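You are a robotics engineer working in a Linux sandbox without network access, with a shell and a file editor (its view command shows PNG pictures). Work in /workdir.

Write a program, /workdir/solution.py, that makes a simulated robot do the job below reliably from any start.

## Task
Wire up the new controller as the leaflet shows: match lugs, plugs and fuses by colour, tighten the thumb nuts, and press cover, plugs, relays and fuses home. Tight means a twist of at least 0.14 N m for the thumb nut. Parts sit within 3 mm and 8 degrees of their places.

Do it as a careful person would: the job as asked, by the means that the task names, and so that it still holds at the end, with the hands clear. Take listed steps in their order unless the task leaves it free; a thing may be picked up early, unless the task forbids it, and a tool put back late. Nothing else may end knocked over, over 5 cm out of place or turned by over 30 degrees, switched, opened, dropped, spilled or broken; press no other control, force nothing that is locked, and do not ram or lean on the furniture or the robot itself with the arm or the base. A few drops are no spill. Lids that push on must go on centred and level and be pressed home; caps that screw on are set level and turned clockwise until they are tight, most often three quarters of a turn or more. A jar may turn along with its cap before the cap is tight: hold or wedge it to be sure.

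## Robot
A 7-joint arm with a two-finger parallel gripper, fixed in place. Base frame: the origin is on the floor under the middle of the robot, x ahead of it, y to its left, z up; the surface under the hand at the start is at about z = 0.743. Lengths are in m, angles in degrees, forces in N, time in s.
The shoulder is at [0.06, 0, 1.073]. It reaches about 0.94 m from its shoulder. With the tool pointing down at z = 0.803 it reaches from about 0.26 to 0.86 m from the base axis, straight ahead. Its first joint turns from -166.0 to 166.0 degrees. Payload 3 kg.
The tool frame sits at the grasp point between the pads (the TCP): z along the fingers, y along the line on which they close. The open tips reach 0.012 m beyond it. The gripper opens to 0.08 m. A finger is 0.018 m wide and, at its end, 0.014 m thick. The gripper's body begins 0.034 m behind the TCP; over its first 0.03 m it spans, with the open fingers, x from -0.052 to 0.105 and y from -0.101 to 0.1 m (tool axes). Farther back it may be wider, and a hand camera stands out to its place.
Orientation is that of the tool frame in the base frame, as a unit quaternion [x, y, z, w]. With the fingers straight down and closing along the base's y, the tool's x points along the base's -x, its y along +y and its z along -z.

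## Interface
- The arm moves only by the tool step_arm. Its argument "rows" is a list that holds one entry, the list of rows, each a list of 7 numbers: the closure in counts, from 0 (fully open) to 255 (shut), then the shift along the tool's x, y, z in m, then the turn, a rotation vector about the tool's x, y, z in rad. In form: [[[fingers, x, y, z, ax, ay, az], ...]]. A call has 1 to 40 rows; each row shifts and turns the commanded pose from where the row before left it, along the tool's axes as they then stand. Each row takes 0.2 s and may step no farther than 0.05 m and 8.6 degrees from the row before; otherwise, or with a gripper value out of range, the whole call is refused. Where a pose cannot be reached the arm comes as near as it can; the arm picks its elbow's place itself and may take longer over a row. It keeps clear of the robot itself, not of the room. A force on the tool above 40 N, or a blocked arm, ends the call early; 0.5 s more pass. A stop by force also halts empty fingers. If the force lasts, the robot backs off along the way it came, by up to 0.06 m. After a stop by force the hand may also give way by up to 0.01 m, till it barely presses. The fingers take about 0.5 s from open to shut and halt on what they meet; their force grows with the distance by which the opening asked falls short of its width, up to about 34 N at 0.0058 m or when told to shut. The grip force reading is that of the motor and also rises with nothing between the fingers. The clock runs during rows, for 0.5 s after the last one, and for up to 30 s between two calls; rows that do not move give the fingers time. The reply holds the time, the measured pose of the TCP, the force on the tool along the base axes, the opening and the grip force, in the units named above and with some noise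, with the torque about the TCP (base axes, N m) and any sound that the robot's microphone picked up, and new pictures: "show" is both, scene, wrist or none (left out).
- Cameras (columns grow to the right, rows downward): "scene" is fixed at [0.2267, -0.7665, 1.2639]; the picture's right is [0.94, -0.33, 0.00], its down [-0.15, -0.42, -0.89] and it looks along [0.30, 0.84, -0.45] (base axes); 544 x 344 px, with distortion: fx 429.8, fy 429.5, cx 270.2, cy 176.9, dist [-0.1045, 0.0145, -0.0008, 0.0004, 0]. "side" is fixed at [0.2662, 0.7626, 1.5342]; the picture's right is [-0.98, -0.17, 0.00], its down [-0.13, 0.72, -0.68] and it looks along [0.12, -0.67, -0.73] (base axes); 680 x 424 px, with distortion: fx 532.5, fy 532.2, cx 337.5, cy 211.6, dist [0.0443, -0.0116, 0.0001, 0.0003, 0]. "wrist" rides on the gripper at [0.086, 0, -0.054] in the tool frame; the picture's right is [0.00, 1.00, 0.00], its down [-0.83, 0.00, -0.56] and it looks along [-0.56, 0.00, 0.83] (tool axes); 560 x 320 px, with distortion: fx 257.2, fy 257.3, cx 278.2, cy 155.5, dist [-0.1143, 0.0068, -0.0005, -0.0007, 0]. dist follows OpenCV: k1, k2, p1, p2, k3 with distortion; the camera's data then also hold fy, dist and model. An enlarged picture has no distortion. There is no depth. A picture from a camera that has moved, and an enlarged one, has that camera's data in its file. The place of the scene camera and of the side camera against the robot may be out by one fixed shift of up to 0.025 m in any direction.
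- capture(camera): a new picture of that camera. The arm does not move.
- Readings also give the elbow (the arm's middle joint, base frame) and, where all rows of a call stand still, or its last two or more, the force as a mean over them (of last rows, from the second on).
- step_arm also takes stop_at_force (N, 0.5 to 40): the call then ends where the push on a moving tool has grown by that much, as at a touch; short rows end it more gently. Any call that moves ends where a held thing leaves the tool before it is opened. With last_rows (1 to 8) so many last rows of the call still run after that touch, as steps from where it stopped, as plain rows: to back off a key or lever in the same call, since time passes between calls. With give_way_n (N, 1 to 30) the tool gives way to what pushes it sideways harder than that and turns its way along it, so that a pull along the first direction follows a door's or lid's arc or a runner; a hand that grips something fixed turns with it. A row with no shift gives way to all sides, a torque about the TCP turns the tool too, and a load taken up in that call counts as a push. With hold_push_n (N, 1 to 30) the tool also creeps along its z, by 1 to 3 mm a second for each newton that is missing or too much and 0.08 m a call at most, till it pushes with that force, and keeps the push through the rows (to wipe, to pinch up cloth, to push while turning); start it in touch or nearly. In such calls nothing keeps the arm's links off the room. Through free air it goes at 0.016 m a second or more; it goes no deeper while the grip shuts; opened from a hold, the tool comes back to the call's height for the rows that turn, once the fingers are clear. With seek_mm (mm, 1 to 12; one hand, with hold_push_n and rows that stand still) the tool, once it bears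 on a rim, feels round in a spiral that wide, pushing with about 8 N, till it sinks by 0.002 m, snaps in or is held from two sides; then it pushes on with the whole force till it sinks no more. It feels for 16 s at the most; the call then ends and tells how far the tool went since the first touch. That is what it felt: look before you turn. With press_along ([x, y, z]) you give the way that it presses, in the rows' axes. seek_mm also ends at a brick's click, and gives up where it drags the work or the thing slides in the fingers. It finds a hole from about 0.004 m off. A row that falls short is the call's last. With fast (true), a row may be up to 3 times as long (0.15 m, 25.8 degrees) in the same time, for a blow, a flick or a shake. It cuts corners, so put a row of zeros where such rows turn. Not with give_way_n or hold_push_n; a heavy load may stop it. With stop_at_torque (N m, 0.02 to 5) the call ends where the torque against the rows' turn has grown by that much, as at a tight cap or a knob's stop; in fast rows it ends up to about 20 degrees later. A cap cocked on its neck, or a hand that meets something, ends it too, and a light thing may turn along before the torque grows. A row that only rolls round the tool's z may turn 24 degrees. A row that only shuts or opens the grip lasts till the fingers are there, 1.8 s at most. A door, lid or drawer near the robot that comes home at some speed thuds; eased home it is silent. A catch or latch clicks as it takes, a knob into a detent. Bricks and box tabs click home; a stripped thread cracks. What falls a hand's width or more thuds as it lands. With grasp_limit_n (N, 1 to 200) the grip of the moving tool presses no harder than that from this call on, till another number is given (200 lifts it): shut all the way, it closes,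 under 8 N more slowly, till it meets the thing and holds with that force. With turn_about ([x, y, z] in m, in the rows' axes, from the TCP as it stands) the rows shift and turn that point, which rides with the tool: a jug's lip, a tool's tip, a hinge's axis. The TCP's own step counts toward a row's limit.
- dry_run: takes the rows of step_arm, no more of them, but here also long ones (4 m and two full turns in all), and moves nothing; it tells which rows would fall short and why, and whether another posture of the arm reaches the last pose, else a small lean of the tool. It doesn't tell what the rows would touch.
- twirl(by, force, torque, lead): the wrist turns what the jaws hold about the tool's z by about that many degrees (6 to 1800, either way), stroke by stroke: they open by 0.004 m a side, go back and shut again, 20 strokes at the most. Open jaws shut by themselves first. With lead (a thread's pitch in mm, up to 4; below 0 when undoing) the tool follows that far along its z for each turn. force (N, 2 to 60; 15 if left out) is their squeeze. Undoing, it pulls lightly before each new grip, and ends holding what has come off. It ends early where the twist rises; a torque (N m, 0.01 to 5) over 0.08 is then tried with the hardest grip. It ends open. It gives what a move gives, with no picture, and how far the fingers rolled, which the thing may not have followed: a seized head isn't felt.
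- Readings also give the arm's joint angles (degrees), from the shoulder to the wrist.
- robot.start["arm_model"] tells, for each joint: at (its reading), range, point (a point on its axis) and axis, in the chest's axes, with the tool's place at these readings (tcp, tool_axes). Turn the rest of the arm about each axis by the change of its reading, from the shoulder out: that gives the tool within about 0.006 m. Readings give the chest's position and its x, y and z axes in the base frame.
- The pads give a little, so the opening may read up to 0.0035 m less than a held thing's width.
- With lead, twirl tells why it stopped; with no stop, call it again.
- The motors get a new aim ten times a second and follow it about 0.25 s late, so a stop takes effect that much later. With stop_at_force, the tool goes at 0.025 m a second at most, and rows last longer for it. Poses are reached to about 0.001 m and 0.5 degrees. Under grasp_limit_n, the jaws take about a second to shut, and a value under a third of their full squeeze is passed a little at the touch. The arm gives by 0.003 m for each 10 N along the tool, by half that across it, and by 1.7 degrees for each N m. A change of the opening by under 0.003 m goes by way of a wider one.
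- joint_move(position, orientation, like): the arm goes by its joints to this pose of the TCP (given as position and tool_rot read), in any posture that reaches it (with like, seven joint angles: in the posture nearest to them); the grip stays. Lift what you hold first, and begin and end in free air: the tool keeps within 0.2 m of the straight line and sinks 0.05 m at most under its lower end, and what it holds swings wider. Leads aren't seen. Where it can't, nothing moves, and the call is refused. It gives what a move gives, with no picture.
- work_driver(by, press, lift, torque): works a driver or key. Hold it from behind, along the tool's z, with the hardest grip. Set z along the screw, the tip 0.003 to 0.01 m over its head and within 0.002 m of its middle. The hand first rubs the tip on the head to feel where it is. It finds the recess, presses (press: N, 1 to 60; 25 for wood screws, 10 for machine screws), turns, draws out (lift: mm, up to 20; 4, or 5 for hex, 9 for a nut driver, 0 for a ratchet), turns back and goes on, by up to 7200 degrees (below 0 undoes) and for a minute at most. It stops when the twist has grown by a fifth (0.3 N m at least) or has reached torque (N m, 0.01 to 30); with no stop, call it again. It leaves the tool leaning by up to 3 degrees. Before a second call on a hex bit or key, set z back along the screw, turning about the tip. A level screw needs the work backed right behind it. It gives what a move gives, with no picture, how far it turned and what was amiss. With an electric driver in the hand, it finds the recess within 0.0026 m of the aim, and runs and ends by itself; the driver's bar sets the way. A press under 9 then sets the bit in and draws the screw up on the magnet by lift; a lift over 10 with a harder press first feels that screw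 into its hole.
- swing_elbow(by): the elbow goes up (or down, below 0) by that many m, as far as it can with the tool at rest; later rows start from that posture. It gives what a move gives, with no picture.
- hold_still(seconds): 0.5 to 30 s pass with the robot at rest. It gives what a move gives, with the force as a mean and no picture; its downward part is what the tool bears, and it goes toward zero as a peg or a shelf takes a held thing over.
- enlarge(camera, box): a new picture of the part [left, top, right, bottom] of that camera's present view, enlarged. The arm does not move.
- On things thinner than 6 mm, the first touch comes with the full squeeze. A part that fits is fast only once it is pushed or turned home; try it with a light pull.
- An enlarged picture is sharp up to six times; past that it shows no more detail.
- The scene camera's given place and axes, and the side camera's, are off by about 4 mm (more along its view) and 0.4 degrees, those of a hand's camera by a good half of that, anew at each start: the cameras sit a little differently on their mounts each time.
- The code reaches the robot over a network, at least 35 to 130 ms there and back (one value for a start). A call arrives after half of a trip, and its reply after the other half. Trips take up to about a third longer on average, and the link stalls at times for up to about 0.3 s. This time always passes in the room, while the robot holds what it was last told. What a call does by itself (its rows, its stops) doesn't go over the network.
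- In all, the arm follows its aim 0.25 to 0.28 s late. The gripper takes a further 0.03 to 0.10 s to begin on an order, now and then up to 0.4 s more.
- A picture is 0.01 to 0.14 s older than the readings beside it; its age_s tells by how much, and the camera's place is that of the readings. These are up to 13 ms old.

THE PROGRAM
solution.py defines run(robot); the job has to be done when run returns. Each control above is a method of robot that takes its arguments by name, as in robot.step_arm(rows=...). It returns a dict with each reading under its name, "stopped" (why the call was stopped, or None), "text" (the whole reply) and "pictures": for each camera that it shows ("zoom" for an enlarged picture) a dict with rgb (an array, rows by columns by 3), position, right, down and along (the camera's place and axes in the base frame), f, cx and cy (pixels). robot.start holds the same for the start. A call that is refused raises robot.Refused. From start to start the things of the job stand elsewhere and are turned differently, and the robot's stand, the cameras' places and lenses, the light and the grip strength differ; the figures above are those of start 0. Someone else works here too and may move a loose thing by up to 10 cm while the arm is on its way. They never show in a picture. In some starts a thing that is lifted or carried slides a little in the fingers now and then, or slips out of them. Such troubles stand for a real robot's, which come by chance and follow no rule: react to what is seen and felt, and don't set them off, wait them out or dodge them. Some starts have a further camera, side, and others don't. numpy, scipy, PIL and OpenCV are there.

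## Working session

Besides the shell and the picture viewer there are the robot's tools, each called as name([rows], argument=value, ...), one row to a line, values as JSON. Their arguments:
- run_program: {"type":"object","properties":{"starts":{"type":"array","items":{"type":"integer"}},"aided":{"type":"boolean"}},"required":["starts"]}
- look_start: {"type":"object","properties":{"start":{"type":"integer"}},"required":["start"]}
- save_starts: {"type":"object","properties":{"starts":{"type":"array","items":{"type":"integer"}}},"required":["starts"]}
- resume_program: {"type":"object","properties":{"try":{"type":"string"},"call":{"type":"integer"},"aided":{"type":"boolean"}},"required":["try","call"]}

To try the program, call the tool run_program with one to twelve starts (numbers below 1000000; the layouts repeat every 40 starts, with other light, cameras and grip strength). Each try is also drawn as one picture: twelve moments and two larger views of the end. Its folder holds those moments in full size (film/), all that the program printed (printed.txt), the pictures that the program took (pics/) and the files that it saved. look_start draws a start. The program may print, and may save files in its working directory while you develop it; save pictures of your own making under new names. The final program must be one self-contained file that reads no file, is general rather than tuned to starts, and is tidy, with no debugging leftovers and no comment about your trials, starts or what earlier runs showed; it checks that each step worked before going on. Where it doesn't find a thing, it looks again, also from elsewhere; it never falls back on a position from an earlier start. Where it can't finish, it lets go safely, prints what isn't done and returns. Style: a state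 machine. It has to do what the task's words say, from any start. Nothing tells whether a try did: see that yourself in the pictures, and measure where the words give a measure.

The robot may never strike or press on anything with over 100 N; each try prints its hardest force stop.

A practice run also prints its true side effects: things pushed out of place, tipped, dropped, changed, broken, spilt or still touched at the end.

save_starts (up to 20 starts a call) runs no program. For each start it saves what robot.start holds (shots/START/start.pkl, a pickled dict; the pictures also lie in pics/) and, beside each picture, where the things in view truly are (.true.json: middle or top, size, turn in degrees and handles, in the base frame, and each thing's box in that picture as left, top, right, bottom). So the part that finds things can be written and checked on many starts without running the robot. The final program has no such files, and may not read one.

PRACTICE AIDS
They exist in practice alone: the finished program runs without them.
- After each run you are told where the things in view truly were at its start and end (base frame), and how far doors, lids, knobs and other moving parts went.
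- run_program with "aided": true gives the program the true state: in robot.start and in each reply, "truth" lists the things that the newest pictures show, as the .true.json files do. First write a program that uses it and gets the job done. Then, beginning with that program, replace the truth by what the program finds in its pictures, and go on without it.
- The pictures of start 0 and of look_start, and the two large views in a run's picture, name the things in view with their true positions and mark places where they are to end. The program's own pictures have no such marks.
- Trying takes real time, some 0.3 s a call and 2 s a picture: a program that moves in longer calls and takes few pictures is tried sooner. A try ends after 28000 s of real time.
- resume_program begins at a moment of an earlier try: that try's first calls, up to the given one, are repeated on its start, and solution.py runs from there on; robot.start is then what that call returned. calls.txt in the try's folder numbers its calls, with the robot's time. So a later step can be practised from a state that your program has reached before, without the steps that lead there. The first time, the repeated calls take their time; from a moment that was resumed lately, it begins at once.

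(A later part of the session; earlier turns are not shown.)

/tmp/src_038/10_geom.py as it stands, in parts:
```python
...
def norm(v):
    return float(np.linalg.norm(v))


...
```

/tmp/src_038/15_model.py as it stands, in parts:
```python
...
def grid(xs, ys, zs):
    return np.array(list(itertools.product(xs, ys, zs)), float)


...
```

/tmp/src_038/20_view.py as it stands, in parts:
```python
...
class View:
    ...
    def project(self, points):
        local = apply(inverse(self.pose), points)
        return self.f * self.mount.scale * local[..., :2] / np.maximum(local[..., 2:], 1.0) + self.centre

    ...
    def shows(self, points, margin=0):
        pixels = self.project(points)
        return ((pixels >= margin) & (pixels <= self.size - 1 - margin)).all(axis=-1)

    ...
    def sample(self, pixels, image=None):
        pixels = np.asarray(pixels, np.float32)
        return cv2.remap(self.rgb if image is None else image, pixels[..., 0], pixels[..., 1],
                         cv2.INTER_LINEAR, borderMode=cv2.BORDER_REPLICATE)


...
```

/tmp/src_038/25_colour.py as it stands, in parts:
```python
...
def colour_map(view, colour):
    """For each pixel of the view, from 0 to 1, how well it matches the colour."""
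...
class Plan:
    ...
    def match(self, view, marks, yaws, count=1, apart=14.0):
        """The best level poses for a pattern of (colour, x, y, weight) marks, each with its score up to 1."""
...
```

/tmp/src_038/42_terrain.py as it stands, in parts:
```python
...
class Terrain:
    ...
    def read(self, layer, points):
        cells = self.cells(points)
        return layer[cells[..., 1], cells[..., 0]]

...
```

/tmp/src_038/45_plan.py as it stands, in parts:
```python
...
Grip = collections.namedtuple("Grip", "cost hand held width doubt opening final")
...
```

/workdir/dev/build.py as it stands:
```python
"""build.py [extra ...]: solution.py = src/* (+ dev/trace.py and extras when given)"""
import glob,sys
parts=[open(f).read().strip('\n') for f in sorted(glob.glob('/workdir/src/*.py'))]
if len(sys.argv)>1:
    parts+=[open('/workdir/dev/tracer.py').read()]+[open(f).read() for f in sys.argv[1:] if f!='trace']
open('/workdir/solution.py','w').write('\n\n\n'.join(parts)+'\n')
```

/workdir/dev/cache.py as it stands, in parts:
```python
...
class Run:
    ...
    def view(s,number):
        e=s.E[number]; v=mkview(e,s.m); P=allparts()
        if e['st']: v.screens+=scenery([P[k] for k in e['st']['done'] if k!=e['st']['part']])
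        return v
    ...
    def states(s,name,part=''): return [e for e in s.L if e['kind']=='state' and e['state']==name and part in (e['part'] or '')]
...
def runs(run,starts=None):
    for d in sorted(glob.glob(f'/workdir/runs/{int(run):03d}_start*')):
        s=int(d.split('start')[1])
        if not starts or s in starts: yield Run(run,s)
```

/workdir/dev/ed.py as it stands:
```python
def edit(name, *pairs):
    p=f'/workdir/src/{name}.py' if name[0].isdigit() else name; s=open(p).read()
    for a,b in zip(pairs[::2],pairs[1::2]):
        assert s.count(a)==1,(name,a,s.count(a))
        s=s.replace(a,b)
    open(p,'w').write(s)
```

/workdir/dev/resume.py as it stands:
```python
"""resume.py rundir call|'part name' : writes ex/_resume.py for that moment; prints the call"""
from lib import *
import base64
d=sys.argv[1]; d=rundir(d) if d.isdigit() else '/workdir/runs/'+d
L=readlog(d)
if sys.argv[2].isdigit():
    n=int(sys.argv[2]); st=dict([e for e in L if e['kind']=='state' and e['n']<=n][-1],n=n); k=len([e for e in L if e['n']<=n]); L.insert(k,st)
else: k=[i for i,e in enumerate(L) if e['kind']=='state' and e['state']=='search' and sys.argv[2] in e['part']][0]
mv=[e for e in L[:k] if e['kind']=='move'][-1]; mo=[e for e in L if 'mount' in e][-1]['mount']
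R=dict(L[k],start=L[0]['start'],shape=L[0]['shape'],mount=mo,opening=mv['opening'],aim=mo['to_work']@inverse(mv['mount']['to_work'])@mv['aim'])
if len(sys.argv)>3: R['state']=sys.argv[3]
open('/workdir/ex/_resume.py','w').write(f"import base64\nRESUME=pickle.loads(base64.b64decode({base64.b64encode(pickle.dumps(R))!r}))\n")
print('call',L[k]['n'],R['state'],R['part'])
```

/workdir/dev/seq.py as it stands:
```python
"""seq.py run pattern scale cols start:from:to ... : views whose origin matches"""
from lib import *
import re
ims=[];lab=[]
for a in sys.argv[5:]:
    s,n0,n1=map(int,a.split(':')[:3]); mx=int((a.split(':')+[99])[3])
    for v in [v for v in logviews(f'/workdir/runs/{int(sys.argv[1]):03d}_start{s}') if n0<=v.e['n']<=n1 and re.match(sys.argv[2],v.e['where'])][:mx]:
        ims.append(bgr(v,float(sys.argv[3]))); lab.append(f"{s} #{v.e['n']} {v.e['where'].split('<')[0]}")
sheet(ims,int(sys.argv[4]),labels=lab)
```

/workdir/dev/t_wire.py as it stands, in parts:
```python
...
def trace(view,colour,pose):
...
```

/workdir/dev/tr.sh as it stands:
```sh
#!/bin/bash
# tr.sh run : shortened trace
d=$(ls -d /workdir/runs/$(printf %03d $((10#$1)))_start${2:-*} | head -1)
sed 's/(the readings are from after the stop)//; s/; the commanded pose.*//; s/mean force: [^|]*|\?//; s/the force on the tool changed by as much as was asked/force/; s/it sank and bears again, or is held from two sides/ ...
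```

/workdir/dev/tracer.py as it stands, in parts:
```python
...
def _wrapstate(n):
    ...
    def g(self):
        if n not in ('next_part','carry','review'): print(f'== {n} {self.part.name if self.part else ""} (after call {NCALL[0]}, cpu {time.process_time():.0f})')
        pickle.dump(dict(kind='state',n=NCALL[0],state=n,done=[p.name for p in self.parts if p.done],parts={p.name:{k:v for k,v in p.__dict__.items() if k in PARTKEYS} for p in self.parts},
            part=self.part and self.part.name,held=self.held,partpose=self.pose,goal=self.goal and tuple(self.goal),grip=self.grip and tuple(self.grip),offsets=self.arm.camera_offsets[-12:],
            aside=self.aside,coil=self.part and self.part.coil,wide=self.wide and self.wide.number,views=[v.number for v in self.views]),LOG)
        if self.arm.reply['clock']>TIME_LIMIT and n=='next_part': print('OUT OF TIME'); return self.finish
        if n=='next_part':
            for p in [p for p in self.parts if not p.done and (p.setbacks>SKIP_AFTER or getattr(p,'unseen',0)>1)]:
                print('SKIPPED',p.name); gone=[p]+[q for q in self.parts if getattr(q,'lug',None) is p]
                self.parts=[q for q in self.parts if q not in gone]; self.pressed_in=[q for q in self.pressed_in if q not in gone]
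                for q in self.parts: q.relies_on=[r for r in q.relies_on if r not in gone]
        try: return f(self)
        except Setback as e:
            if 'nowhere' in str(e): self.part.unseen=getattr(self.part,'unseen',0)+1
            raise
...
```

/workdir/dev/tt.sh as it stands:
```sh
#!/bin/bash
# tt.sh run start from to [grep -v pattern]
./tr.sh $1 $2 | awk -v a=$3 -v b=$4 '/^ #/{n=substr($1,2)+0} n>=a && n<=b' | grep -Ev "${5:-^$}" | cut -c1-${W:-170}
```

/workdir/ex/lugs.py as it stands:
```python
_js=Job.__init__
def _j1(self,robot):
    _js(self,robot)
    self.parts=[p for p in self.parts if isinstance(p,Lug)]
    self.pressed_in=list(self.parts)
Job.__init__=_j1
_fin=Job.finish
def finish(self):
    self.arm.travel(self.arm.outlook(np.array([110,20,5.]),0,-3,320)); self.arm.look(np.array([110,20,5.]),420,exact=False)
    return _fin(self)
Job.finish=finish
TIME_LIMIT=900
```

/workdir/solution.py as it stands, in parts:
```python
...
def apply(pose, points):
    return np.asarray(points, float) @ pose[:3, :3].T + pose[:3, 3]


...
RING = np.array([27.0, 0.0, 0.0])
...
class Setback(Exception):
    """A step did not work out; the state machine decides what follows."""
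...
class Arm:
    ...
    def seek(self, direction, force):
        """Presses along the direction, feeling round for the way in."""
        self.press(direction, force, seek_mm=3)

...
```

```bash
cd /workdir/dev; cat > t_force.py <<'E'
import sys,glob,re
import numpy as np
for run in sys.argv[1:]:
  for d in sorted(glob.glob(f'/workdir/runs/{run}_start*')):
    try: L=open(d+'/trace.txt').read().split('\n')
    except: continue
    part='';out=[]
    for l in L:
        if l.startswith('== '): part=' '.join(l.split(' (')[0].split()[2:])
        m=re.match(r'\s+#(\d+) t\d+ (\S+) .* F\[([^\]]*)\]',l)
        if m:
            f=np.linalg.norm([float(x) for x in m.group(3).split()])
            if f>42 or 'limit at 40' in l: out.append(f"#{m.group(1)} {m.group(2).split('<')[-1]} {part.replace('thumb nut on the ','nut ')[:10]} {f:.0f}")
    if out: print(d[-12:],len(out),'; '.join(out[:7]))
E
python t_force.py 028 029 036 038 039; python - <<'E'
from cache import *
r=Run('039',242)
for e in r.L:
    if e['kind']=='move' and e['n'] in (203,204,230): print(e['reply']['text'].replace('\n',' | ')[:900]); print()
E
```

```text
028_start133 1 #604 seek cover 10
028_start140 5 #51 seek blue lug 4; #279 install nut blue s 1; #301 install nut blue s 2; #319 install nut blue s 1; #406 install nut green  1
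028_start141 2 #538 install nut red st 2; #545 install nut red st 0
028_start145 9 #83 seek green lug 4; #207 install nut black  0; #219 install nut black  1; #225 install nut black  1; #272 install nut black  1; #351 install nut black  1; #551 install nut green  2
028_start148 1 #113 seek red lug 4
029_start136 1 #730 drag green fuse 1
029_start137 2 #131 seek red lug 4; #158 pick_up yellow lug 6
029_start139 1 #361 seek red lug 4
029_start153 1 #361 drag red lug 3
036_start160 2 #175 install nut black  2; #230 tighten nut black  2
036_start161 2 #114 seek red lug 3; #498 straighten nut yellow 3
036_start162 1 #762 drag cover 4
036_start167 2 #56 drag blue lug 1; #446 pick_up blue lug 6
036_start178 1 #800 install cover 4
038_start200 24 #52 install blue lug 1; #83 look_around green lug 2; #92 view_of_stud green lug 1; #95 look_around yellow lug 2; #104 look_around yellow lug 2; #107 look_around yellow lug 3; #113 look_around red lug 2
038_start201 1 #716 install cover 3
038_start207 1 #42 drag blue lug 1
038_start211 1 #805 let_go_safely green fuse 4
038_start217 1 #219 pick_up yellow lug 1
038_start218 1 #768 install cover 16
038_start219 1 #222 seek red lug 4
038_start238 1 #739 let_go_safely relay 1 1
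039_start162 3 #27 seek black lug 4; #38 reach_down blue lug 6; #239 reach_down green lug 0
039_start167 1 #48 drag blue lug 1
039_start202 7 #122 look_around blue lug 2; #150 look_around green lug 1; #192 look_around green lug 3; #206 look_around green lug 2; #248 look_around yellow lug 3; #304 look_around yellow lug 2; #318 look_around red lug 6
039_start242 7 #76 seek black lug 3; #200 seek green lug 5; #201 seek green lug 1; #202 let_go_safely green lug 1; #203 let_go_safely green lug 12; #204 let_go_safely green lug 98; #206 let_go_safely green lug 28
039_start247 4 #62 drag blue lug 2; #144 set_down blue lug 5; #342 seek blue lug 4; #361 pick_up yellow lug 2
clock: 379.3 | position: [0.3246, 0.3282, 0.7801] | tool_rot: [-0.361, 0.93, 0.022, 0.072] | wrist_force: [0.3, 0.5, 0.3] | mean force: [-3.12, -3.68, 11.28] | torque: [0.04, -0.02, 0.02] | width: 0.0078 | finger_force: 0.0 | joint angles: [36.1, 20.3, 5.2, 149.8, -55.5, 2.6, 53.7] | elbow: [0.206, 0.1188, 1.34] | joints allow a turn about the tool's z of: [160.0, -280.0] | chest position: [-0.0002, -0.0003, 1.0728] | chest axes: [[1.0, 0.0, 0.0003], [0.0, 1.0, 0.0004], [-0.0003, -0.0004, 1.0]] | stops so far: 5, the hardest at 40 N | stopped in row 1: the force on the tool passed its limit at 40 N (the readings are from after the stop); the commanded pose is now the measured one

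clock: 380.4 | position: [0.3245, 0.3283, 0.7801] | tool_rot: [-0.362, 0.929, 0.022, 0.072] | wrist_force: [0.1, 1.1, 0.5] | mean force: [-27.06, -34.52, 87.33] | torque: [0.01, 0.0, 0.01] | width: 0.0078 | finger_force: 0.1 | joint angles: [36.1, 20.3, 5.2, 149.8, -55.5, 2.6, 53.7] | elbow: [0.206, 0.1188, 1.34] | joints allow a turn about the tool's z of: [160.0, -280.0] | chest position: [-0.0004, -0.0003, 1.073] | chest axes: [[1.0, 0.0, 0.0003], [0.0, 1.0, 0.0003], [-0.0003, -0.0003, 1.0]] | stops so far: 6, the hardest at 40 N | stopped in row 1: the force on the tool passed its limit at 40 N (the readings are from after the stop); the commanded pose is now the measured one

clock: 422.9 | position: [0.2983, 0.3589, 0.7822] | tool_rot: [0.919, 0.387, 0.065, -0.023] | wrist_force: [-0.3, 0.4, 0.0] | torque: [0.0, 0.02, 0.01] | width: 0.0113 | finger_force: 32.0 | joint angles: [-1.4, 30.8, 45.7, 144.7, -79.1, 21.4, -110.4] | elbow: [0.2717, 0.0576, 1.3159] | joints allow a turn about the tool's z of: [340.0, -100.0] | chest position: [0.0001, -0.0002, 1.0729] | chest axes: [[1.0, 0.0, 0.0], [0.0, 1.0, 0.0], [0.0, 0.0, 1.0]] | stops so far: 7, the hardest at 40 N
```

```bash
cd /workdir; cat src/16_parts.py; sed -n 1,83p src/15_model.py | tail -50
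```

```text
# --------------------------------------------------------------------------- the shapes of the loose parts

def strain_relief(x):
    return Solid(apply(shift(x, 0, 0) @ turn(Y, -90), np.vstack([circle(3.6, 0, 8), circle(2.5, 6, 8)])), traced=False)


# Lug: origin in the middle of the sleeve, x towards the ring.
RING = np.array([27.0, 0.0, 0.0])
SLEEVE = box(25.8, 11.3, 10.8, bevel=1.9)
SHANK = Shape([SLEEVE, box((13, 21), 7.8, 2), strain_relief(-13)], spacing=0.9)
EYELET = Shape([cylinder(7.6, (-0.3, 1.0))], [circle(3.45, 1.0)], spacing=0.9)
LUG = Shape([*SHANK.solids, cylinder(7.6, (-0.3, 1.0), at=RING)], [circle(3.45, 1.0) + RING], spacing=0.9)

# Plug: origin in the middle of the body, x towards the nose.
PLUG = Shape([box(22, 20, 12.6, bevel=1.0), box((9, 21), 15.3, 8.3, bevel=1.0), strain_relief(-11)], spacing=0.9)

# Thumb nut: origin in the middle of its foot.
NUT = Shape([Solid(np.vstack([circle(9.4, 6.2), circle(10.3, 7.1), circle(10.3, 19.1), circle(9.4, 20)])),
             cylinder(7.0, (0, 6.7))], spacing=0.9)

# Cover: origin in the middle of its top, x along it.
COVER = Shape([box(242, 44, (-2.5, 0), bevel=0.8), box(202, 42, (-17, -2.5), traced=False)]
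              + [box(16, 36, (-17, -2.5), at=(x, 0, 0), traced=False) for x in (-113, 113)]
              + [box(5, 22, (-24, -17), at=(x, 0, 0), traced=False) for x in (-113, 113)], spacing=2.5)

# Relay: origin in the middle of the case, pins down, x towards the pin that stands crosswise.
RELAY = Shape([box(30.4, 28.2, (-11.6, 14.6), bevel=0.5), box(30.2, 28.0, (-14.2, -11.6)),
               box(0.8, 6.3, (-24.8, -14), at=(8.6, 0, 0))]
              + [box(6.3, 0.8, (-24.8, -14), at=p) for p in ((-8.6, 0, 0), (0, 8.6, 0), (0, -8.6, 0))])
RELAY_FACES = [Face(14.6 * Z, X, (28, 28), [(7.5, 12.2, 10, 0.5), (1.2, 5, 10, 0.25), (-5.3, -1.2, 9, 0.2), (-12.4, -6.9, 7, 0.55)]),
               Face(-14.2 * Z, X, (28, 28))] + [Face(middle, Z, (28, 28), [(6, 10.2, 9.5, 0.2), (-6.4, 0.9, 8.6, 0.45)])
                                                for middle in (15.2 * X, -15.2 * X, 14.1 * Y, -14.1 * Y)]

# Fuse: origin in the middle of the body, blades down, x along its width.
FUSE = Shape([box(28.8, 7.9, (-11, 9.3), bevel=0.8), box(29.4, 8.7, (9.3, 11), bevel=0.5)]
             + [box(8, 0.8, (-23, -11), at=(x, 0, 0)) for x in (-8, 8)], spacing=0.9)
FUSE_FACES = [Face(11 * Z, Y, (28, 8), [(-3, 3, 4.7, 0.55)]), Face(-11 * Z, Y, (28, 8))]
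    spacing=2.0)

PLATE = Shape([box((-80, 355), (-300, 135), (TABLE, 0), traced=False), box((40, 355), (135, 250), (TABLE, 0), traced=False)])
LEAFLET = Shape([box((362 + 0.6 * z, 520), 450, (0, z), traced=False) for z in range(12, 260, 12)])
TRAY = Shape([box((-30, 20), (150, 344), (TABLE, -1), traced=False)]
             + [box(32, 14, (-14, 0), at=p, traced=False) for p in FUSE_NESTS]
             + [box(32, 30, (-14, 0), at=p, traced=False) for p in RELAY_NESTS])

# Coloured spots by which the board is first made out: colour, x, y, weight.
LANDMARKS = (
    [("blue", x + dx, y + dy, 1) for x, y, _ in RELAY_SOCKETS for dx in (-8, 8) for dy in (-8, 8)]
    + [("yellow", x, y, 1) for x in (-15, 15) for y in (-113, -63, -21, 21, 63, 113)]
    + [(c, x, y, 1) for c, y in STUDS.items() if c != "black" for x in (-28, 29)]
    + [(c, x, y, 1) for c, y in PLUG_SOCKETS.items() if c != "white" for x in (44, 52)]
    + [("grey", x, y, 1) for x in (-105, 85) for y in (-240, -160, -80, 0)])

DOWN = turn(Y, 180)
CAMERA = shift(85.55, 0, -54.1) @ turn(Y, -34.23) @ turn(Z, 90)


def finger_shape(side):
    def section(z, half_width, inner, outer):
        return [(x, side * y, z) for x in (-half_width, half_width) for y in (inner, outer)]

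    return Shape([Solid(section(12.2, 8.8, 0, 13.5) + section(-6.3, 8.8, 0, 14.5)),
                  Solid(section(-6.3, 8.8, 7, 14.5) + section(-36, 10.5, 12, 26.5), traced=False)])


FINGERS = {side: finger_shape(side) for side in (-1, 1)}
PALM = Shape([box((-52, 22), 202, (-100, -35), traced=False)])


def hand_shapes(pose, opening):
    return [(PALM, pose)] + [(shape, pose @ shift(0, side * opening / 2, 0)) for side, shape in FINGERS.items()]


def grid(xs, ys, zs):
    return np.array(list(itertools.product(xs, ys, zs)), float)


# Points on the underside of the hand, and for each the finger (-1, 1) or the body (0) that it belongs to.
FINGER_POINTS = np.vstack([grid(np.linspace(-8.8, 8.8, 5), np.linspace(0, 13.5, 4), [12.2])] + [
    grid((-half, 0, half), (inner, (inner + outer) / 2, outer), [z])
    for z, half, inner, outer in ((3, 8.8, 0, 14), (-6, 8.8, 0, 14.5), (-16, 9.4, 9, 18.5), (-26, 10, 10, 22.5))])
BODY_POINTS = np.vstack(
    [grid(xs, np.linspace(-101, 101, 23), [z]) for xs, z in (((-18, 0, 18), -35), ((-25, 25), -68), ((-32, 32), -100))]
    + [grid([x], np.linspace(-24, 24, 5), [z]) for x, z in ((-35, -34), (-52.5, -45.6), (-48, -75))]
    + [grid([x], (-14, 0, 14), [z]) for x, z in ((105, -60), (94, -46), (78, -48), (60, -72))])
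HAND_POINTS = np.vstack([FINGER_POINTS, FINGER_POINTS * (1, -1, 1), BODY_POINTS])
HAND_SIDES = np.repeat([1, -1, 0], [len(FINGER_POINTS), len(FINGER_POINTS), len(BODY_POINTS)])
```

```bash
cd /workdir/dev; python - <<'E'
from ed import edit
edit('50_kinds','''        for _ in range(2):
            arm.seek(-Z, 5)
            if apply(arm.pose @ held, RING)[2]''','''        for _ in range(2):
            if arm.width < self.thickness - 3.6:
                raise Setback("it has slipped out of the fingers")
            arm.seek(-Z, 5)
            if apply(arm.pose @ held, RING)[2]''')
edit('60_job','hand[None], self.arm.width)[0] < 3','hand[None], self.arm.width + 2)[0] < 3')
E
python resume.py 039_start202 49; cd ..; python dev/build.py ex/_resume.py ex/lugs.py; sed -i 's/^TIME_LIMIT=900/TIME_LIMIT=130/' solution.py; tail -3 solution.py
```

```text
call 49 put_in blue lug
Job.finish=finish
TIME_LIMIT=130
```

resume_program(try="runs/039_start202", call=49)

```text
start 202: the program ran to its end; ended at 168 s after 47 calls; force stops 0; side effects: none; picture: runs/040_start202/film.png
truly, at the start (base frame, m): red power lug middle [0.32, 0.511, 0.749], turned -146.0 degrees; yellow power lug middle [0.297, 0.555, 0.748], turned -44.0 degrees; green power lug middle [0.305, 0.466, 0.75], turned 37.0 degrees; blue power lug middle [0.259, 0.481, 0.749], turned -38.0 degrees; black power lug middle [0.247, 0.443, 0.748], turned -45.0 degrees; thumb nut middle [-0.001, 0.486, 0.75], turned 52.0 degrees; thumb nut middle [0.037, 0.455, 0.75], turned -33.0 degrees; thumb nut middle [0.079, 0.423, 0.75], turned -42.0 degrees; thumb nut middle [0.132, 0.379, 0.75], turned 101.0 degrees; thumb nut middle [0.138, 0.298, 0.75], turned 93.0 degrees; terminal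 cover middle [0.194, 0.646, 0.752], turned 40.0 degrees; white throttle plug middle [0.532, 0.234, 0.749], turned 44.0 degrees; orange hall plug middle [0.599, 0.23, 0.749], turned 52.0 degrees; purple brake plug middle [0.644, 0.292, 0.749], turned 44.0 degrees; power relay middle [0.071, 0.523, 0.765], turned -45.0 degrees; power relay middle [0.111, 0.483, 0.765], turned -45.0 degrees
truly, at the end (base frame, m): red power lug middle [0.304, 0.475, 0.748], turned -150.0 degrees; yellow power lug middle [0.296, 0.556, 0.748], turned -43.0 degrees; green power lug middle [0.376, 0.295, 0.755], turned 123.0 degrees; blue power lug middle [0.341, 0.286, 0.763], turned 52.0 degrees; black power lug middle [0.373, 0.253, 0.763], turned 43.0 degrees; thumb nut middle [-0.001, 0.486, 0.75], turned 52.0 degrees; thumb nut middle [0.037, 0.455, 0.75], turned -33.0 degrees; thumb nut middle [0.079, 0.423, 0.75], turned -42.0 degrees; thumb nut middle [0.132, 0.379, 0.75], turned 101.0 degrees; thumb nut middle [0.138, 0.298, 0.75], turned 93.0 degrees; terminal cover middle [0.194, 0.646, 0.752], turned 40.0 degrees; white throttle plug middle [0.561, 0.217, 0.749], turned 21.0 degrees; orange hall plug middle [0.6, 0.23, 0.749], turned 51.0 degrees; purple brake plug middle [0.644, 0.292, 0.749], turned 44.0 degrees; power relay middle [0.071, 0.523, 0.765], turned -45.0 degrees; power relay middle [0.111, 0.483, 0.765], turned -45.0 degrees
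```

```bash
cd /workdir/dev; W=170 ./tt.sh 040 202 49 100 'fit ' | head -70; python seq.py 040 '.' 0.8 3 202:49:100:6; cp /tmp/m.png /tmp/m1.png;  python seq.py 039 '.' 1.0 2 202:39:50:2
```

```text
 #50 t92 settle<install p[33.9 -42.6 42.7] y0 l2 d[0.8 -0.8 1.2] F[-0.1 -0.1 -1.1] w10.7/44 
 #51 t93 settle<install p[32.6 -41.8 42.4] y0 l2 d[-0.5 0. 0.9] F[-0.1 0.7 -0.3] w10.7/44 
 #52 t93 settle<install p[33.2 -41.9 41.8] y0 l2 d[0. -0.1 0.3] F[-1.8 0.3 2.5] w10.7/44 
 #53 t97 press<seek p[32.2 -42.5 31.3] y-0 l1 d[0. 0. 0.] F[-1.2 0.3 2.2] w10.7/44 went: [0.0002, -0.0006, -0.0095] | stop 8: sank
 #54 t103 let_go<install p[32.2 -42.2 31.2] y-0 l2 d[-0. 0.3 -0.1] F[0. 1.1 0.1] w11.9/0 
 #55 t104 let_go<install p[32.1 -42.3 31.2] y-0 l2 d[-0.1 0.2 -0.1] F[0.2 0.4 -0.2] w11.4/15 
 #56 t105 touch<let_go p[33.2 -42.2 31.1] y-0 l1 d[-2. 0.3 -0.2] F[-3.5 1. 1.9] w11.4/15 
 #57 t110 let_go<install p[33.3 -42.1 31.1] y-0 l1 d[-1.9 0.4 -0.2] F[-3.4 1.2 1.2] w11.9/0 
 #58 t111 let_go<install p[33.6 -42.2 31.2] y-0 l1 d[-1.6 0.3 -0.1] F[-3. 1.2 1.8] w11.2/15 
 #59 t112 touch<let_go p[33.8 -42.2 31. ] y0 l1 d[-4.4 0.3 -0.2] F[-12.2 1.2 4.2] w11.2/15 
 #60 t114 let_go<install p[33.8 -42.1 31. ] y0 l1 d[-4.4 0.4 -0.2] F[0.7 -0.1 -0.2] w19.2/0 
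 #61 t115 let_go<install p[37.6 -41.9 60.5] y0 l2 d[-0.6 0.6 -0.8] F[-0.6 0.2 0. ] w19.2/0 
== check blue lug (after call 61, cpu 1)
 #62 t117 travel<view_of_stud p[54.1 -42.3 105.2] y0 l12 d[-0.4 -0.3 -1.8] F[-0.2 -0.5 0.6] w19.2/0 
 #63 view 0 view_of_stud<look_at_seat at [20. -42. 22.]
== search green lug (after call 63, cpu 1)
 #64 t119 travel<look_around p[84.7 150.4 233.8] y0 l3 d[0. 0.4 -2.4] F[-0.1 -0.8 -0.1] w19.2/0 
 #65 view 1 look_around<search at [150. 150. 5.]
 #66 view 2 identify<identify at [53. -43. 6.]
 #67 t123 travel<views_from_around p[57.4 -52.7 91.9] y-65 l5 d[0.1 0.5 -0.4] F[0.2 -0.6 0.1] w19.2/0 
 #68 view 3 views_from_around<identify at [53. -43. 6.]
 #69 t127 travel<views_from_around p[59.4 -35.3 92.2] y45 l5 d[-1. 0.3 -0.1] F[0.1 -0.3 -0.4] w19.2/0 
 #70 view 4 views_from_around<identify at [53. -43. 6.]
== plan green lug (after call 70, cpu 9)
 route cost 29.8 w11/37 y111 l41 m18 -> [121. 195. 6.] y-85 l20 m35 coil -70
== approach green lug (after call 70, cpu 9)
 #71 t138 travel<approach p[47.6 -58.8 75.3] y111 l41 d[0.4 -0.1 -0.7] F[-0.2 0.6 -0.6] w37.3/0 
 #72 view 5 approach at [48. -56. 13.]
== pick_up green lug (after call 72, cpu 9)
 #73 t139 settle<reach_down p[48.1 -58.5 43.3] y111 l41 d[0.9 0.1 -0.7] F[0.9 -1.1 0.5] w37.3/0 
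 #74 t140 settle<reach_down p[47.1 -58.8 43.4] y111 l41 d[-0.1 -0.1 -0.5] F[0.3 0.1 0.7] w37.3/0 
 #75 t142 touch<reach_down p[47. -59. 32.] y111 l41 d[0. 0. 0.] F[-0.3 -0.4 -0.6] w37.3/0 stop 8: force
 #76 t143 reach_down<pick_up p[47. -59. 32.] y111 l41 d[-0.1 -0. -0.6] F[0.8 0. 0.3] w37.3/0 
 #77 t144 reach_down<pick_up p[46.4 -58.7 44.8] y111 l41 d[-0.7 0.2 0.4] F[0.2 0.2 0.3] w37.3/0 
 #78 t145 settle<reach_down p[46.4 -58.8 44.7] y111 l41 d[0.7 0.3 0.3] F[-0.6 0.3 0.4] w37.3/0 
 #79 t147 touch<reach_down p[45.9 -59. 32.2] y111 l41 d[0. 0. 0.] F[-0.2 0.2 0.3] w37.3/0 stop 8: force
 #80 t148 reach_down<pick_up p[45. -58.8 32.4] y111 l41 d[-1. 0.2 -0.4] F[-1. -3.3 0.8] w37.2/0 
 #81 t149 reach_down<pick_up p[44.9 -58.2 43.2] y111 l41 d[-1.1 0.7 -0.4] F[-1.1 0.4 0. ] w37.4/0 
 #82 t150 settle<reach_down p[48.1 -57.5 43.2] y111 l41 d[-0.7 0.8 -0.4] F[0. -0.6 -0.2] w37.4/0 
 #83 t151 settle<reach_down p[48.8 -58.7 43.2] y111 l41 d[0.1 -0.5 -0.4] F[0.4 0.2 0. ] w37.4/0 
 #84 t153 touch<reach_down p[49.5 -58.5 30.7] y111 l41 d[0. 0. 0.] F[0.8 0.3 0.7] w37.2/0 stop 8: force
 #85 t154 reach_down<pick_up p[49.5 -58.7 31.7] y111 l41 d[0. -0.2 0.4] F[0.5 0.1 -0.1] w37.3/0 
green lug: the fingers meet something beside it
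== recover green lug (after call 85, cpu 9)
 #86 t154 let_go<let_go_safely p[49.5 -58.7 31.6] y111 l41 d[0. -0.2 0.3] F[-0.1 -0.2 0.2] w37.3/0 
 #87 t156 let_go<let_go_safely p[48.7 -58.5 62.3] y111 l40 d[-0.9 -0.1 1. ] F[-0.4 0.9 0.7] w37.3/0 
 #88 t156 let_go_safely<recover p[49. -58.4 63.4] y111 l41 d[-0.5 0. 1.4] F[-0.6 -0.4 0.4] w37.3/0 
 #89 t158 let_go_safely<recover p[49.1 -58.4 63.3] y111 l41 d[-0.4 0. 1.3] F[-0.1 -0. 0.1] w60.1/0 
OUT OF TIME
 #90 t162 travel<finish p[43.9 21.6 237. ] y0 l3 d[-0.7 1.6 0.8] F[-0.1 -0.1 -0.5] w60.1/0 
 #91 view 6 finish at [110. 20. 5.]
== finish green lug (after call 91, cpu 10)
 #92 t163 let_go<let_go_safely p[44. 21.5 236.9] y0 l3 d[-0.6 1.6 0.7] F[0.1 0. -0.1] w60.1/0 
 #93 t164 let_go<let_go_safely p[44.1 20.7 267.8] y0 l3 d[-0.5 0.8 1.6] F[-0.6 0.1 -0.5] w60.1/0 
 #94 t165 let_go_safely<finish p[44.4 20.6 267.8] y0 l3 d[-0.3 0.6 1.6] F[-0.2 -0. -0.1] w60.1/0 
 #95 t166 let_go_safely<finish p[44.4 20.6 267.8] y0 l3 d[-0.3 0.6 1.6] F[0.2 -0. 0. ] w60.1/0 
 #96 t168 travel<finish p[78.9 1.2 222.1] y0 l0 d[-1.1 1.3 2.1] F[-0.8 -0.4 -0.1] w60.1/0 
Not done: green lug, yellow lug, red lug.
```

View /tmp/m1.png

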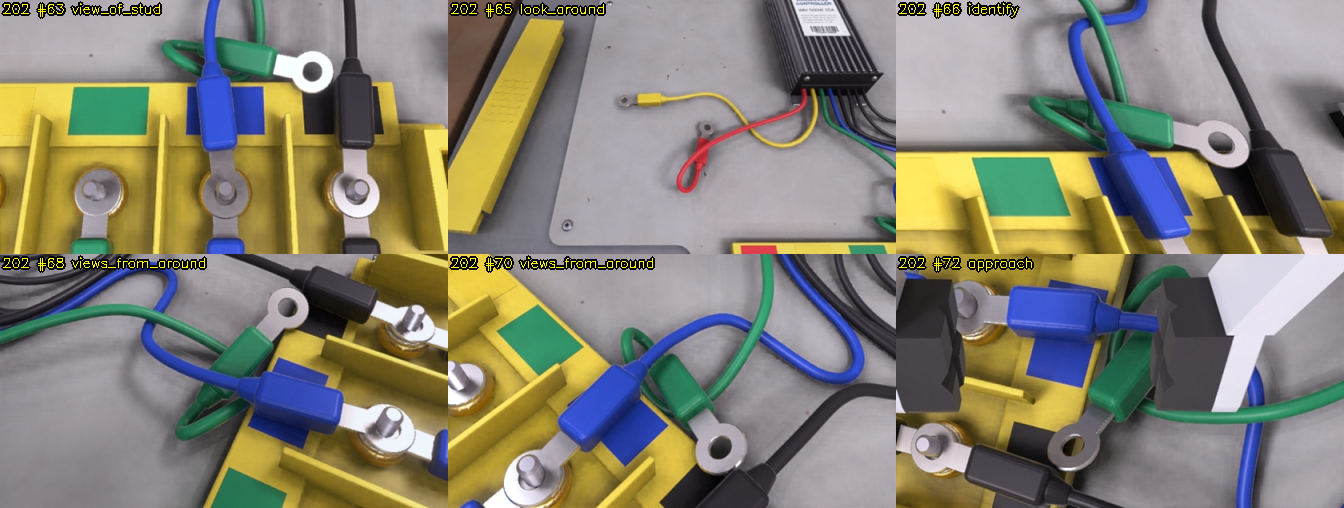

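View /tmp/m.png

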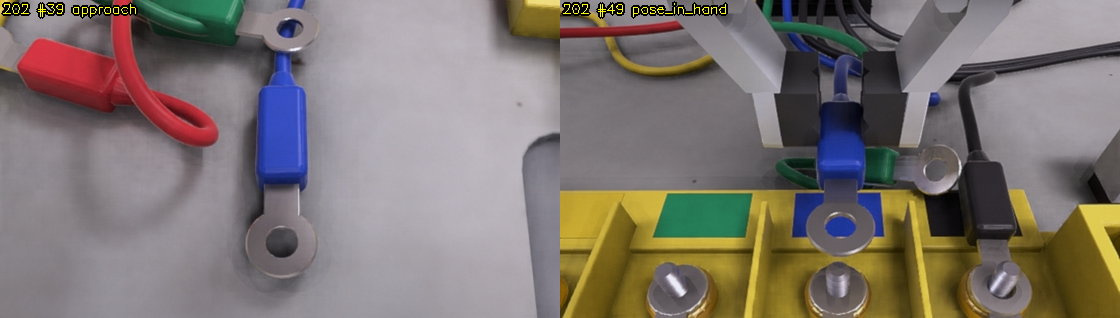

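```bash
cd /workdir/dev; sed -n 1,88p ../src/25_colour.py; sed -n 1,75p ../src/20_view.py; head -20 replan.py
```

```text
# --------------------------------------------------------------------------- colours

# Middle of the hue, half its range, the least saturation, and how far the hue drifts when overexposed.
HUES = {"red": (357, 12, 0.42, 0), "orange": (24, 12, 0.52, 10), "yellow": (52, 13, 0.35, 6),
        "green": (148, 28, 0.3, 0), "blue": (222, 20, 0.38, 0), "purple": (272, 22, 0.33, 10)}


def ramp(values, zero, one):
    return np.clip((values - zero) / (one - zero), 0, 1).astype(np.float32)


def grey_balance(rgb):
    """The camera's colour cast, from the grey surfaces that fill most of a wide picture."""
    pixels = rgb.reshape(-1, 3)[::7]
    pixels = pixels[(pixels.min(axis=1) > 50) & (pixels.max(axis=1) < 245)]
    tint = pixels / pixels.mean(axis=1, keepdims=True)
    grey = np.ptp(tint, axis=1) < 0.3
    if grey.sum() < 100:
        return np.ones(3, np.float32)
    light = pixels[:, 1] >= np.median(pixels[grey, 1])
    return np.median(tint[grey & light], axis=0).astype(np.float32)


def ground_level(view, value):
    """The brightness of the ground around each pixel."""
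    window = int(np.clip(12 * view.f / view.eye[2], 9, 31))
    return cv2.resize(percentile_filter(value[5::10, 5::10], 65, size=window), value.shape[::-1]) + 1e-3


def glaring_spots(view):
    """Overexposed patches no wider than a plug. Its shadow sets a white thing off even from ground that glares too."""
    glare = ramp(cv2.GaussianBlur(view.rgb.min(axis=2), (0, 0), 0.6), 240, 251)
    return cv2.morphologyEx(glare, cv2.MORPH_TOPHAT, np.ones([int(27 * view.f / view.eye[2]) | 1] * 2))


def colour_map(view, colour):
    """For each pixel of the view, from 0 to 1, how well it matches the colour."""
    if colour not in view.maps:
        balanced = cv2.GaussianBlur(view.rgb / view.mount.cast, (0, 0), 0.6) / np.float32(255)
        hue, saturation, value = cv2.split(cv2.cvtColor(balanced, cv2.COLOR_RGB2HSV))
        if colour in HUES:
            middle, half, least, drift = HUES[colour]
            overexposed = ramp(view.rgb.max(axis=2), 244, 252)
            middle, least = middle + drift * overexposed, least * (1 - 0.2 * overexposed)
            match = (ramp(np.abs(wrap(hue - middle)), half + 3, half - 3)
                     * ramp(saturation, least - 0.08, least + 0.08) * ramp(value * saturation, 0.06, 0.12))
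        else:
            level = ground_level(view, value)
            match = {"grey": lambda: ramp(saturation, 0.3, 0.2),
                     "black": lambda: ramp(value / level, 0.85, 0.3) * ramp(value * saturation, 0.14, 0.09),
                     "white": lambda: np.maximum(ramp(value / level, 0.98, 1.25) * ramp(saturation, 0.25, 0.15),
                                                 glaring_spots(view))}[colour]()
        view.maps[colour] = match
    return view.maps[colour]


class Plan:
    """A level grid of points, on which pictures are laid out as if seen from above."""

    def __init__(self, middle, reach, cell):
        self.cell = cell
        gx, gy = np.meshgrid(*[np.arange(-reach, reach, cell)] * 2)
        self.points = np.dstack([gx, gy, 0 * gx]) + middle

    def lay(self, view, image):
        return view.sample(view.project(self.points), image) * view.shows(self.points)

    def match(self, view, marks, yaws, count=1, apart=14.0):
        """The best level poses for a pattern of (colour, x, y, weight) marks, each with its score up to 1."""
        pad = int(max(np.hypot(x, y) for _, x, y, _ in marks) / self.cell) + 2
        rows, columns = self.points.shape[:2]
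        maps = {c: np.pad(cv2.GaussianBlur(self.lay(view, colour_map(view, c)), (0, 0), 1.0), pad)
                for c in {mark[0] for mark in marks}}
        best, best_yaw = np.full((rows, columns), -1e9, np.float32), np.zeros((rows, columns))
        for yaw in yaws:
            total = np.zeros((rows, columns), np.float32)
            offsets = np.rint(apply(turn(Z, yaw), [(x, y, 0) for _, x, y, _ in marks]) / self.cell).astype(int) + pad
            for (colour, _, _, weight), (i, j, _) in zip(marks, offsets):
                total += np.float32(weight) * maps[colour][j:j + rows, i:i + columns]
            best_yaw[total > best] = yaw
            best = np.maximum(best, total)
        best /= sum(max(0, mark[3]) for mark in marks)
        found = []
        for _ in range(count):
            peak = np.unravel_index(best.argmax(), best.shape)
            found.append((shift(self.points[peak]) @ turn(Z, best_yaw[peak]), float(best[peak])))
            cv2.circle(best, (int(peak[1]), int(peak[0])), int(apart / self.cell), -1.0, -1)
        return found
# --------------------------------------------------------------------------- pictures

class Mount:
    """How a camera really sits, compared with the place that the robot gives for it."""

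    def __init__(self):
        self.error = np.eye(4)
        self.scale = 1.0
        self.to_work = np.eye(4)
        self.cast = np.ones(3, np.float32)


class View:
    """A picture without distortion, with its camera."""

    def __init__(self, picture, mount, screens=()):
        self.f = float(picture["f"])
        self.centre = np.array([picture["cx"], picture["cy"]], float)
        rgb = np.ascontiguousarray(picture["rgb"])
        if picture.get("dist") is not None:
            wanted = np.array([[self.f, 0, self.centre[0]], [0, self.f, self.centre[1]], [0, 0, 1]])
            given = wanted.copy()
            given[1, 1] = picture.get("fy", self.f)
            rgb = cv2.undistort(rgb, given, np.asarray(picture["dist"], float), None, wanted)
        self.rgb = rgb.astype(np.float32)
        self.size = np.array(rgb.shape[1::-1])
        self.given = frame(1000 * np.asarray(picture["position"]), picture["right"], picture["along"])
        self.mount = mount
        self.screens = list(screens)
        self.hand = None
        self.maps = {}

    @property
    def pose(self):
        return self.mount.to_work @ self.given @ self.mount.error

    @property
    def eye(self):
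        return self.pose[:3, 3]

    def project(self, points):
        local = apply(inverse(self.pose), points)
        return self.f * self.mount.scale * local[..., :2] / np.maximum(local[..., 2:], 1.0) + self.centre

    def outline(self, points):
        return cv2.convexHull(np.rint(self.project(points)).astype(np.int32))

    def shows(self, points, margin=0):
        pixels = self.project(points)
        return ((pixels >= margin) & (pixels <= self.size - 1 - margin)).all(axis=-1)

    def sees(self, points, screens=()):
        """Which of the points lie in the picture with nothing known in front of them."""
        seen = self.shows(points, 3)
        for shape, place in [*screens, *self.screens]:
            local = inverse(place)
            seen[seen] = ~shape.hides(apply(local, points[seen]), apply(local, self.eye), 0.3)
        return seen

    def rays(self, pixels):
        flat = (np.asarray(pixels, float) - self.centre) / (self.f * self.mount.scale)
        return unit(np.concatenate([flat, np.ones_like(flat[..., :1])], axis=-1) @ self.pose[:3, :3].T)

    def at_height(self, pixels, z):
        rays = self.rays(pixels)
        return self.eye + rays * (z - self.eye[2]) / rays[..., 2:]

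    def pixels_per_mm(self, point):
        return self.f / norm(self.eye - point)

    def sample(self, pixels, image=None):
        pixels = np.asarray(pixels, np.float32)
        return cv2.remap(self.rgb if image is None else image, pixels[..., 0], pixels[..., 1],
                         cv2.INTER_LINEAR, borderMode=cv2.BORDER_REPLICATE)

"""replan.py run start:call ... : redo survey + plan at the plan state at/before that call"""
from lib import *
def allparts():
    lugs=[Lug(c) for c in STUDS]
    return {p.name:p for p in lugs+[Nut(l,[l]) for l in lugs]+[Cover()]+[Plug(c) for c in PLUG_SOCKETS]+[Relay(0),Relay(1)]+[Fuse(c) for c in FUSE_HOLDERS]}
class FakeRobot: pass
def fakearm(L,V):
    r=FakeRobot(); r.start=dict(L[0]['start']); r.start['pictures']['wrist']['rgb']=np.zeros(L[0]['shape'],np.uint8)
    a=Arm(r); a.mount=V[0].mount; return a
def scenery(done=()): return [(BOARD,np.eye(4)),(TRAY,np.eye(4))]+[(p.shape,p.seat) for p in done if not isinstance(p,Lug)]
def terrain_pic(T,c,half=90,size=300):
    i,j=T.cells(c); h=np.maximum(T.loose,T.fixed); h=np.pad(h,half)[j:j+2*half,i:i+2*half]
    return cv2.resize(cv2.applyColorMap(np.clip((h+3)*7,0,255).astype(np.uint8),cv2.COLORMAP_TURBO),(size,size),interpolation=0).transpose(1,0,2)[::-1,::-1].copy()
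def top_pic(v,c,half=90,size=300,z=3):
    P=Plan((c[0],c[1],z),half,2*half/size)
    return (v.sample(v.project(P.points))*v.shows(P.points)[...,None])[:size,:size,::-1].astype(np.uint8).transpose(1,0,2)[::-1,::-1].copy()
def mark(im,c,g,half=90):
    s=im.shape[0]/(2*half)
    for side in (-1,1):
        q=apply(g.hand,rectangle(17.6,sorted((side*g.opening/2,side*(g.opening/2+13.5))),12.2))
```

```bash
cd /workdir/dev; cat > t_loop.py <<'E'
from cache import *
import sys,gc
def raised(views,hand,opening,colour):
    pts=apply(hand,grid(np.arange(-8,9,2),[s*(opening/2+y) for s in (-1,1) for y in range(0,15,2)],[12.2]))
    pts=np.array([pts*(1,1,0)+z*Z for z in range(12,41,2)])
    m=np.min([v.sample(v.project(pts),colour_map(v,colour))*v.shows(pts) for v in views],axis=0)>0.6
    return m.sum(), (pts[m][:,2].mean() if m.any() else 0)
ims=[]
for run in sys.argv[1:]:
  for r in runs(run):
    tr=open(r.d+'/trace.txt').read().split('\n')
    for e in r.states('pick_up','lug'):
        if len(e['views'])<2: continue
        g=Grip(*e['grip']); V=[r.view(k) for k in e['views']]
        res={c:raised(V,g.hand,g.opening,c) for c in ('blue','green','yellow','red') if f'{c} lug' not in e['done']}
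        ev=[l for l in tr if any(l.startswith(f'  #{e["n"]+k} ') for k in range(1,5)) and 'touch<reach_down' in l]
        bad=any('stop' in l or 'heard' in l for l in ev)
        res={c:(int(n),int(z)) for c,(n,z) in res.items() if n>2}
        if (res or bad) and e['partpose'][0,3]>60:
            print(run,r.start,e['n'],e['part'],res,'BAD '+ev[0][-40:] if bad else '')
            if any(c not in e['part'] for c in res):
                im=cv2.resize(V[-1].rgb[:,:,::-1].astype(np.uint8),(336,192)); cv2.putText(im,f"{r.start} {e['n']} {res}"[:48],(2,12),0,0.4,(0,0,0)); ims.append(im)
    del r; gc.collect()
ims=ims[:20]; ims+=[ims[0]*0]*(-len(ims)%4)
cv2.imwrite('/tmp/m.png',np.vstack([np.hstack(ims[i:i+4]) for i in range(0,len(ims),4)]))
E
time python t_loop.py 028 029 036 038 039
```

```text
028 133 21 black lug {'blue': (28, 36)} 
028 133 39 blue lug {'green': (11, 37)} 
028 133 65 red lug {'yellow': (45, 14), 'red': (30, 18)} 
028 135 21 black lug {'blue': (3, 32)} 
028 135 61 green lug {'yellow': (23, 36)} 
028 135 561 white plug {} BAD row's line, as far along as the tool got
028 140 102 red lug {'red': (61, 15)} 
028 141 59 green lug {'yellow': (22, 25)} 
028 143 51 black lug {'blue': (3, 12)} 
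028 143 85 green lug {'yellow': (62, 21)} 
028 143 105 yellow lug {'yellow': (23, 32), 'red': (12, 20)} 
028 143 128 red lug {'red': (20, 20)} 
028 144 44 blue lug {'blue': (51, 20), 'green': (4, 12), 'yellow': (105, 18)} 
028 144 67 red lug {'yellow': (95, 18)} 
028 144 85 green lug {'yellow': (67, 33)} 
028 145 17 black lug {'blue': (11, 38)} 
028 145 34 blue lug {'green': (11, 14), 'red': (69, 20)} 
028 145 58 red lug {'red': (38, 15)} 
028 145 94 yellow lug {'yellow': (4, 29)} 
028 145 113 red lug {'red': (25, 20)} 
028 146 41 blue lug {'green': (6, 12), 'yellow': (22, 13)} 
028 146 58 blue lug {'yellow': (23, 16)} 
028 147 39 blue lug {'green': (82, 30)} 
028 147 58 green lug {'yellow': (101, 27)} 
028 148 25 black lug {'blue': (42, 36)} 
028 148 43 blue lug {'green': (33, 19)} 
028 148 528 white plug {} BAD row's line, as far along as the tool got
028 151 17 black lug {'blue': (10, 13)} 
028 151 37 blue lug {'green': (37, 20), 'yellow': (37, 29)} 
028 151 56 green lug {'green': (34, 33), 'yellow': (13, 12)} 
028 151 77 yellow lug {'yellow': (26, 30)} 
028 151 113 red lug {'red': (6, 24)} 
029 136 38 blue lug {'green': (40, 29)} 
029 136 55 green lug {'yellow': (40, 35)} 
029 136 72 yellow lug {'red': (51, 18)} 
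029 136 90 red lug {'red': (63, 19)} 
029 136 518 white plug {} BAD row's line, as far along as the tool got
029 136 542 white plug {} BAD row's line, as far along as the tool got
029 136 585 white plug {} BAD row's line, as far along as the tool got
029 137 82 green lug {'yellow': (15, 34)} 
029 137 123 red lug {'red': (75, 17)} 
029 139 21 black lug {'blue': (10, 28), 'green': (10, 13)} 
029 139 139 blue lug {'blue': (23, 19)} 
029 139 189 blue lug {'blue': (13, 20)} BAD row's line, as far along as the tool got
029 139 226 blue lug {'blue': (4, 15)} BAD row's line, as far along as the tool got
029 139 271 green lug {'green': (33, 20)} 
029 139 289 green lug {'green': (5, 29)} 
029 139 699 white plug {} BAD row's line, as far along as the tool got
029 139 725 white plug {} BAD row's line, as far along as the tool got
029 142 61 green lug {'red': (64, 25)} 
029 142 80 yellow lug {'yellow': (54, 30)} 
029 142 101 red lug {'red': (107, 19)} 
029 149 21 black lug {'blue': (15, 14), 'green': (20, 15)} BAD row's line, as far along as the tool got
029 149 41 black lug {'blue': (4, 12)} 
029 150 43 black lug {'blue': (10, 12)} 
029 150 120 red lug {'red': (68, 15)} 
029 150 627 white plug {} BAD row's line, as far along as the tool got
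029 152 17 black lug {'blue': (74, 33)} 
029 152 34 blue lug {'green': (3, 39)} 
029 152 51 green lug {'yellow': (20, 25)} 
029 152 522 white plug {} BAD row's line, as far along as the tool got
029 153 17 black lug {'blue': (66, 34)} 
029 153 34 blue lug {'green': (6, 29), 'red': (32, 30)} 
029 153 54 red lug {'red': (7, 20)} BAD row's line, as far along as the tool got
029 153 137 red lug {'red': (3, 19)} 
029 153 217 red lug {'red': (32, 36)} 
029 153 281 red lug {'red': (16, 34)} 
029 154 19 black lug {'blue': (37, 35)} 
029 154 39 blue lug {'green': (8, 36)} 
029 154 77 yellow lug {'red': (32, 35)} 
029 155 36 blue lug {'green': (63, 26)} 
029 155 614 white plug {} BAD row's line, as far along as the tool got
029 156 35 blue lug {'green': (42, 25)} 
029 156 93 red lug {'red': (104, 18)} 
036 157 17 black lug {'blue': (44, 30)} 
036 157 43 blue lug {'green': (25, 29)} 
036 157 66 green lug {'red': (147, 27)} 
036 157 131 red lug {'red': (72, 15)} 
036 157 221 red lug {'red': (7, 31)} 
036 158 17 black lug {'blue': (74, 31)} 
036 158 58 green lug {'yellow': (49, 31)} 
036 159 17 black lug {'blue': (5, 38)} 
036 161 17 black lug {'green': (46, 18)} 
036 161 60 green lug {'yellow': (84, 32)} 
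036 161 81 yellow lug {'yellow': (98, 28)} 
036 162 959 white plug {} BAD row's line, as far along as the tool got
036 164 15 black lug {'blue': (66, 32)} 
036 164 35 blue lug {'green': (69, 26)} 
036 167 69 black lug {'blue': (47, 16)} 
036 167 94 black lug {'blue': (3, 16)} 
036 167 122 black lug {'blue': (30, 37)} BAD row's line, as far along as the tool got
036 167 155 black lug {'blue': (75, 22)} BAD row's line, as far along as the tool got
036 167 193 black lug {'blue': (111, 18)} BAD row's line, as far along as the tool got
036 167 251 black lug {'blue': (49, 15)} 
036 167 284 black lug {'blue': (18, 16)} 
036 167 310 black lug {'blue': (164, 18)} 
036 167 525 blue lug {'blue': (18, 30)} BAD row's line, as far along as the tool got
036 167 565 blue lug {'blue': (21, 30)} 
036 171 17 black lug {'blue': (8, 13)} 
036 171 42 black lug {'blue': (49, 13)} 
036 171 85 green lug {'yellow': (5, 22)} 
036 171 130 red lug {'red': (30, 14)} 
036 171 149 red lug {'red': (130, 29)} 
036 177 60 green lug {'yellow': (10, 33)} 
036 178 101 red lug {} BAD row's line, as far along as the tool got
036 178 817 white plug {} BAD row's line, as far along as the tool got
036 190 19 black lug {'blue': (6, 13), 'green': (4, 27)} 
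036 190 49 black lug {'blue': (3, 12)} 
036 190 90 blue lug {'green': (34, 29)} 
038 200 17 black lug {} BAD row's line, as far along as the tool got
038 200 38 blue lug {'green': (3, 40)} 
038 201 19 black lug {'green': (13, 17)} 
038 201 59 green lug {'yellow': (80, 32)} 
038 201 79 yellow lug {'yellow': (95, 29), 'red': (5, 12)} 
038 202 40 blue lug {'red': (4, 12)} 
038 202 638 red lug {'green': (84, 17)} 
038 202 1211 white plug {} BAD row's line, as far along as the tool got
038 202 1241 white plug {} BAD row's line, as far along as the tool got
038 206 62 green lug {'yellow': (157, 27)} 
038 207 188 black lug {'blue': (6, 18)} 
038 207 209 black lug {'blue': (65, 16)} 
038 207 329 blue lug {'blue': (41, 20)} BAD row's line, as far along as the tool got
038 207 357 blue lug {'blue': (23, 21)} BAD row's line, as far along as the tool got
038 207 400 blue lug {'blue': (65, 32)} BAD row's line, as far along as the tool got
038 207 433 blue lug {'blue': (6, 12)} 
038 207 459 blue lug {'blue': (102, 32)} 
038 207 497 blue lug {'blue': (54, 23)} 
038 207 535 blue lug {'blue': (13, 32)} 
038 207 566 blue lug {'blue': (79, 30)} 
038 207 666 yellow lug {'green': (21, 13)} 
038 211 27 black lug {'blue': (7, 13)} 
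038 211 94 green lug {'yellow': (56, 31)} 
038 211 134 red lug {'red': (35, 14)} 
038 211 154 red lug {'red': (108, 28)} 
038 217 86 green lug {'yellow': (12, 35)} 
038 219 17 black lug {'blue': (6, 25), 'green': (9, 13)} 
038 219 124 green lug {'green': (75, 19)} 
038 219 774 white plug {} BAD row's line, as far along as the tool got
038 230 17 black lug {'blue': (7, 13), 'green': (9, 26)} 
038 230 86 green lug {'yellow': (3, 39)} 
038 233 19 black lug {'blue': (37, 33)} 
038 233 38 blue lug {'green': (28, 32)} 
038 233 131 red lug {'red': (242, 25)} 
038 233 153 red lug {'red': (12, 13)} 
038 238 21 black lug {'blue': (71, 31)} 
038 238 67 green lug {'yellow': (38, 30)} 
039 162 17 black lug {'blue': (6, 39)} 
039 162 36 blue lug {} BAD e commanded pose is now the measured one
039 202 39 blue lug {'red': (3, 12)} BAD 2] F[ 1.  -0.1 -0.1] w20.2/0 heard: thud
039 207 161 black lug {'blue': (40, 15)} BAD row's line, as far along as the tool got
039 207 186 black lug {'blue': (19, 13), 'green': (5, 12)} 
039 207 287 yellow lug {'green': (17, 13)} 
039 207 341 green lug {} BAD row's line, as far along as the tool got
039 219 17 black lug {'blue': (11, 24), 'green': (7, 12)} 
039 219 154 green lug {'blue': (65, 15), 'green': (27, 25)} BAD row's line, as far along as the tool got
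039 219 181 blue lug {} BAD row's line, as far along as the tool got
039 219 281 green lug {'green': (4, 20)} 
039 242 113 red lug {'green': (42, 16), 'yellow': (4, 34)} 
039 242 267 red lug {'red': (14, 34)} 
039 247 194 black lug {'blue': (52, 15)} 
039 247 356 yellow lug {'green': (16, 13)} 
real	0m40.371s
user	0m39.675s
sys	0m1.326s
```

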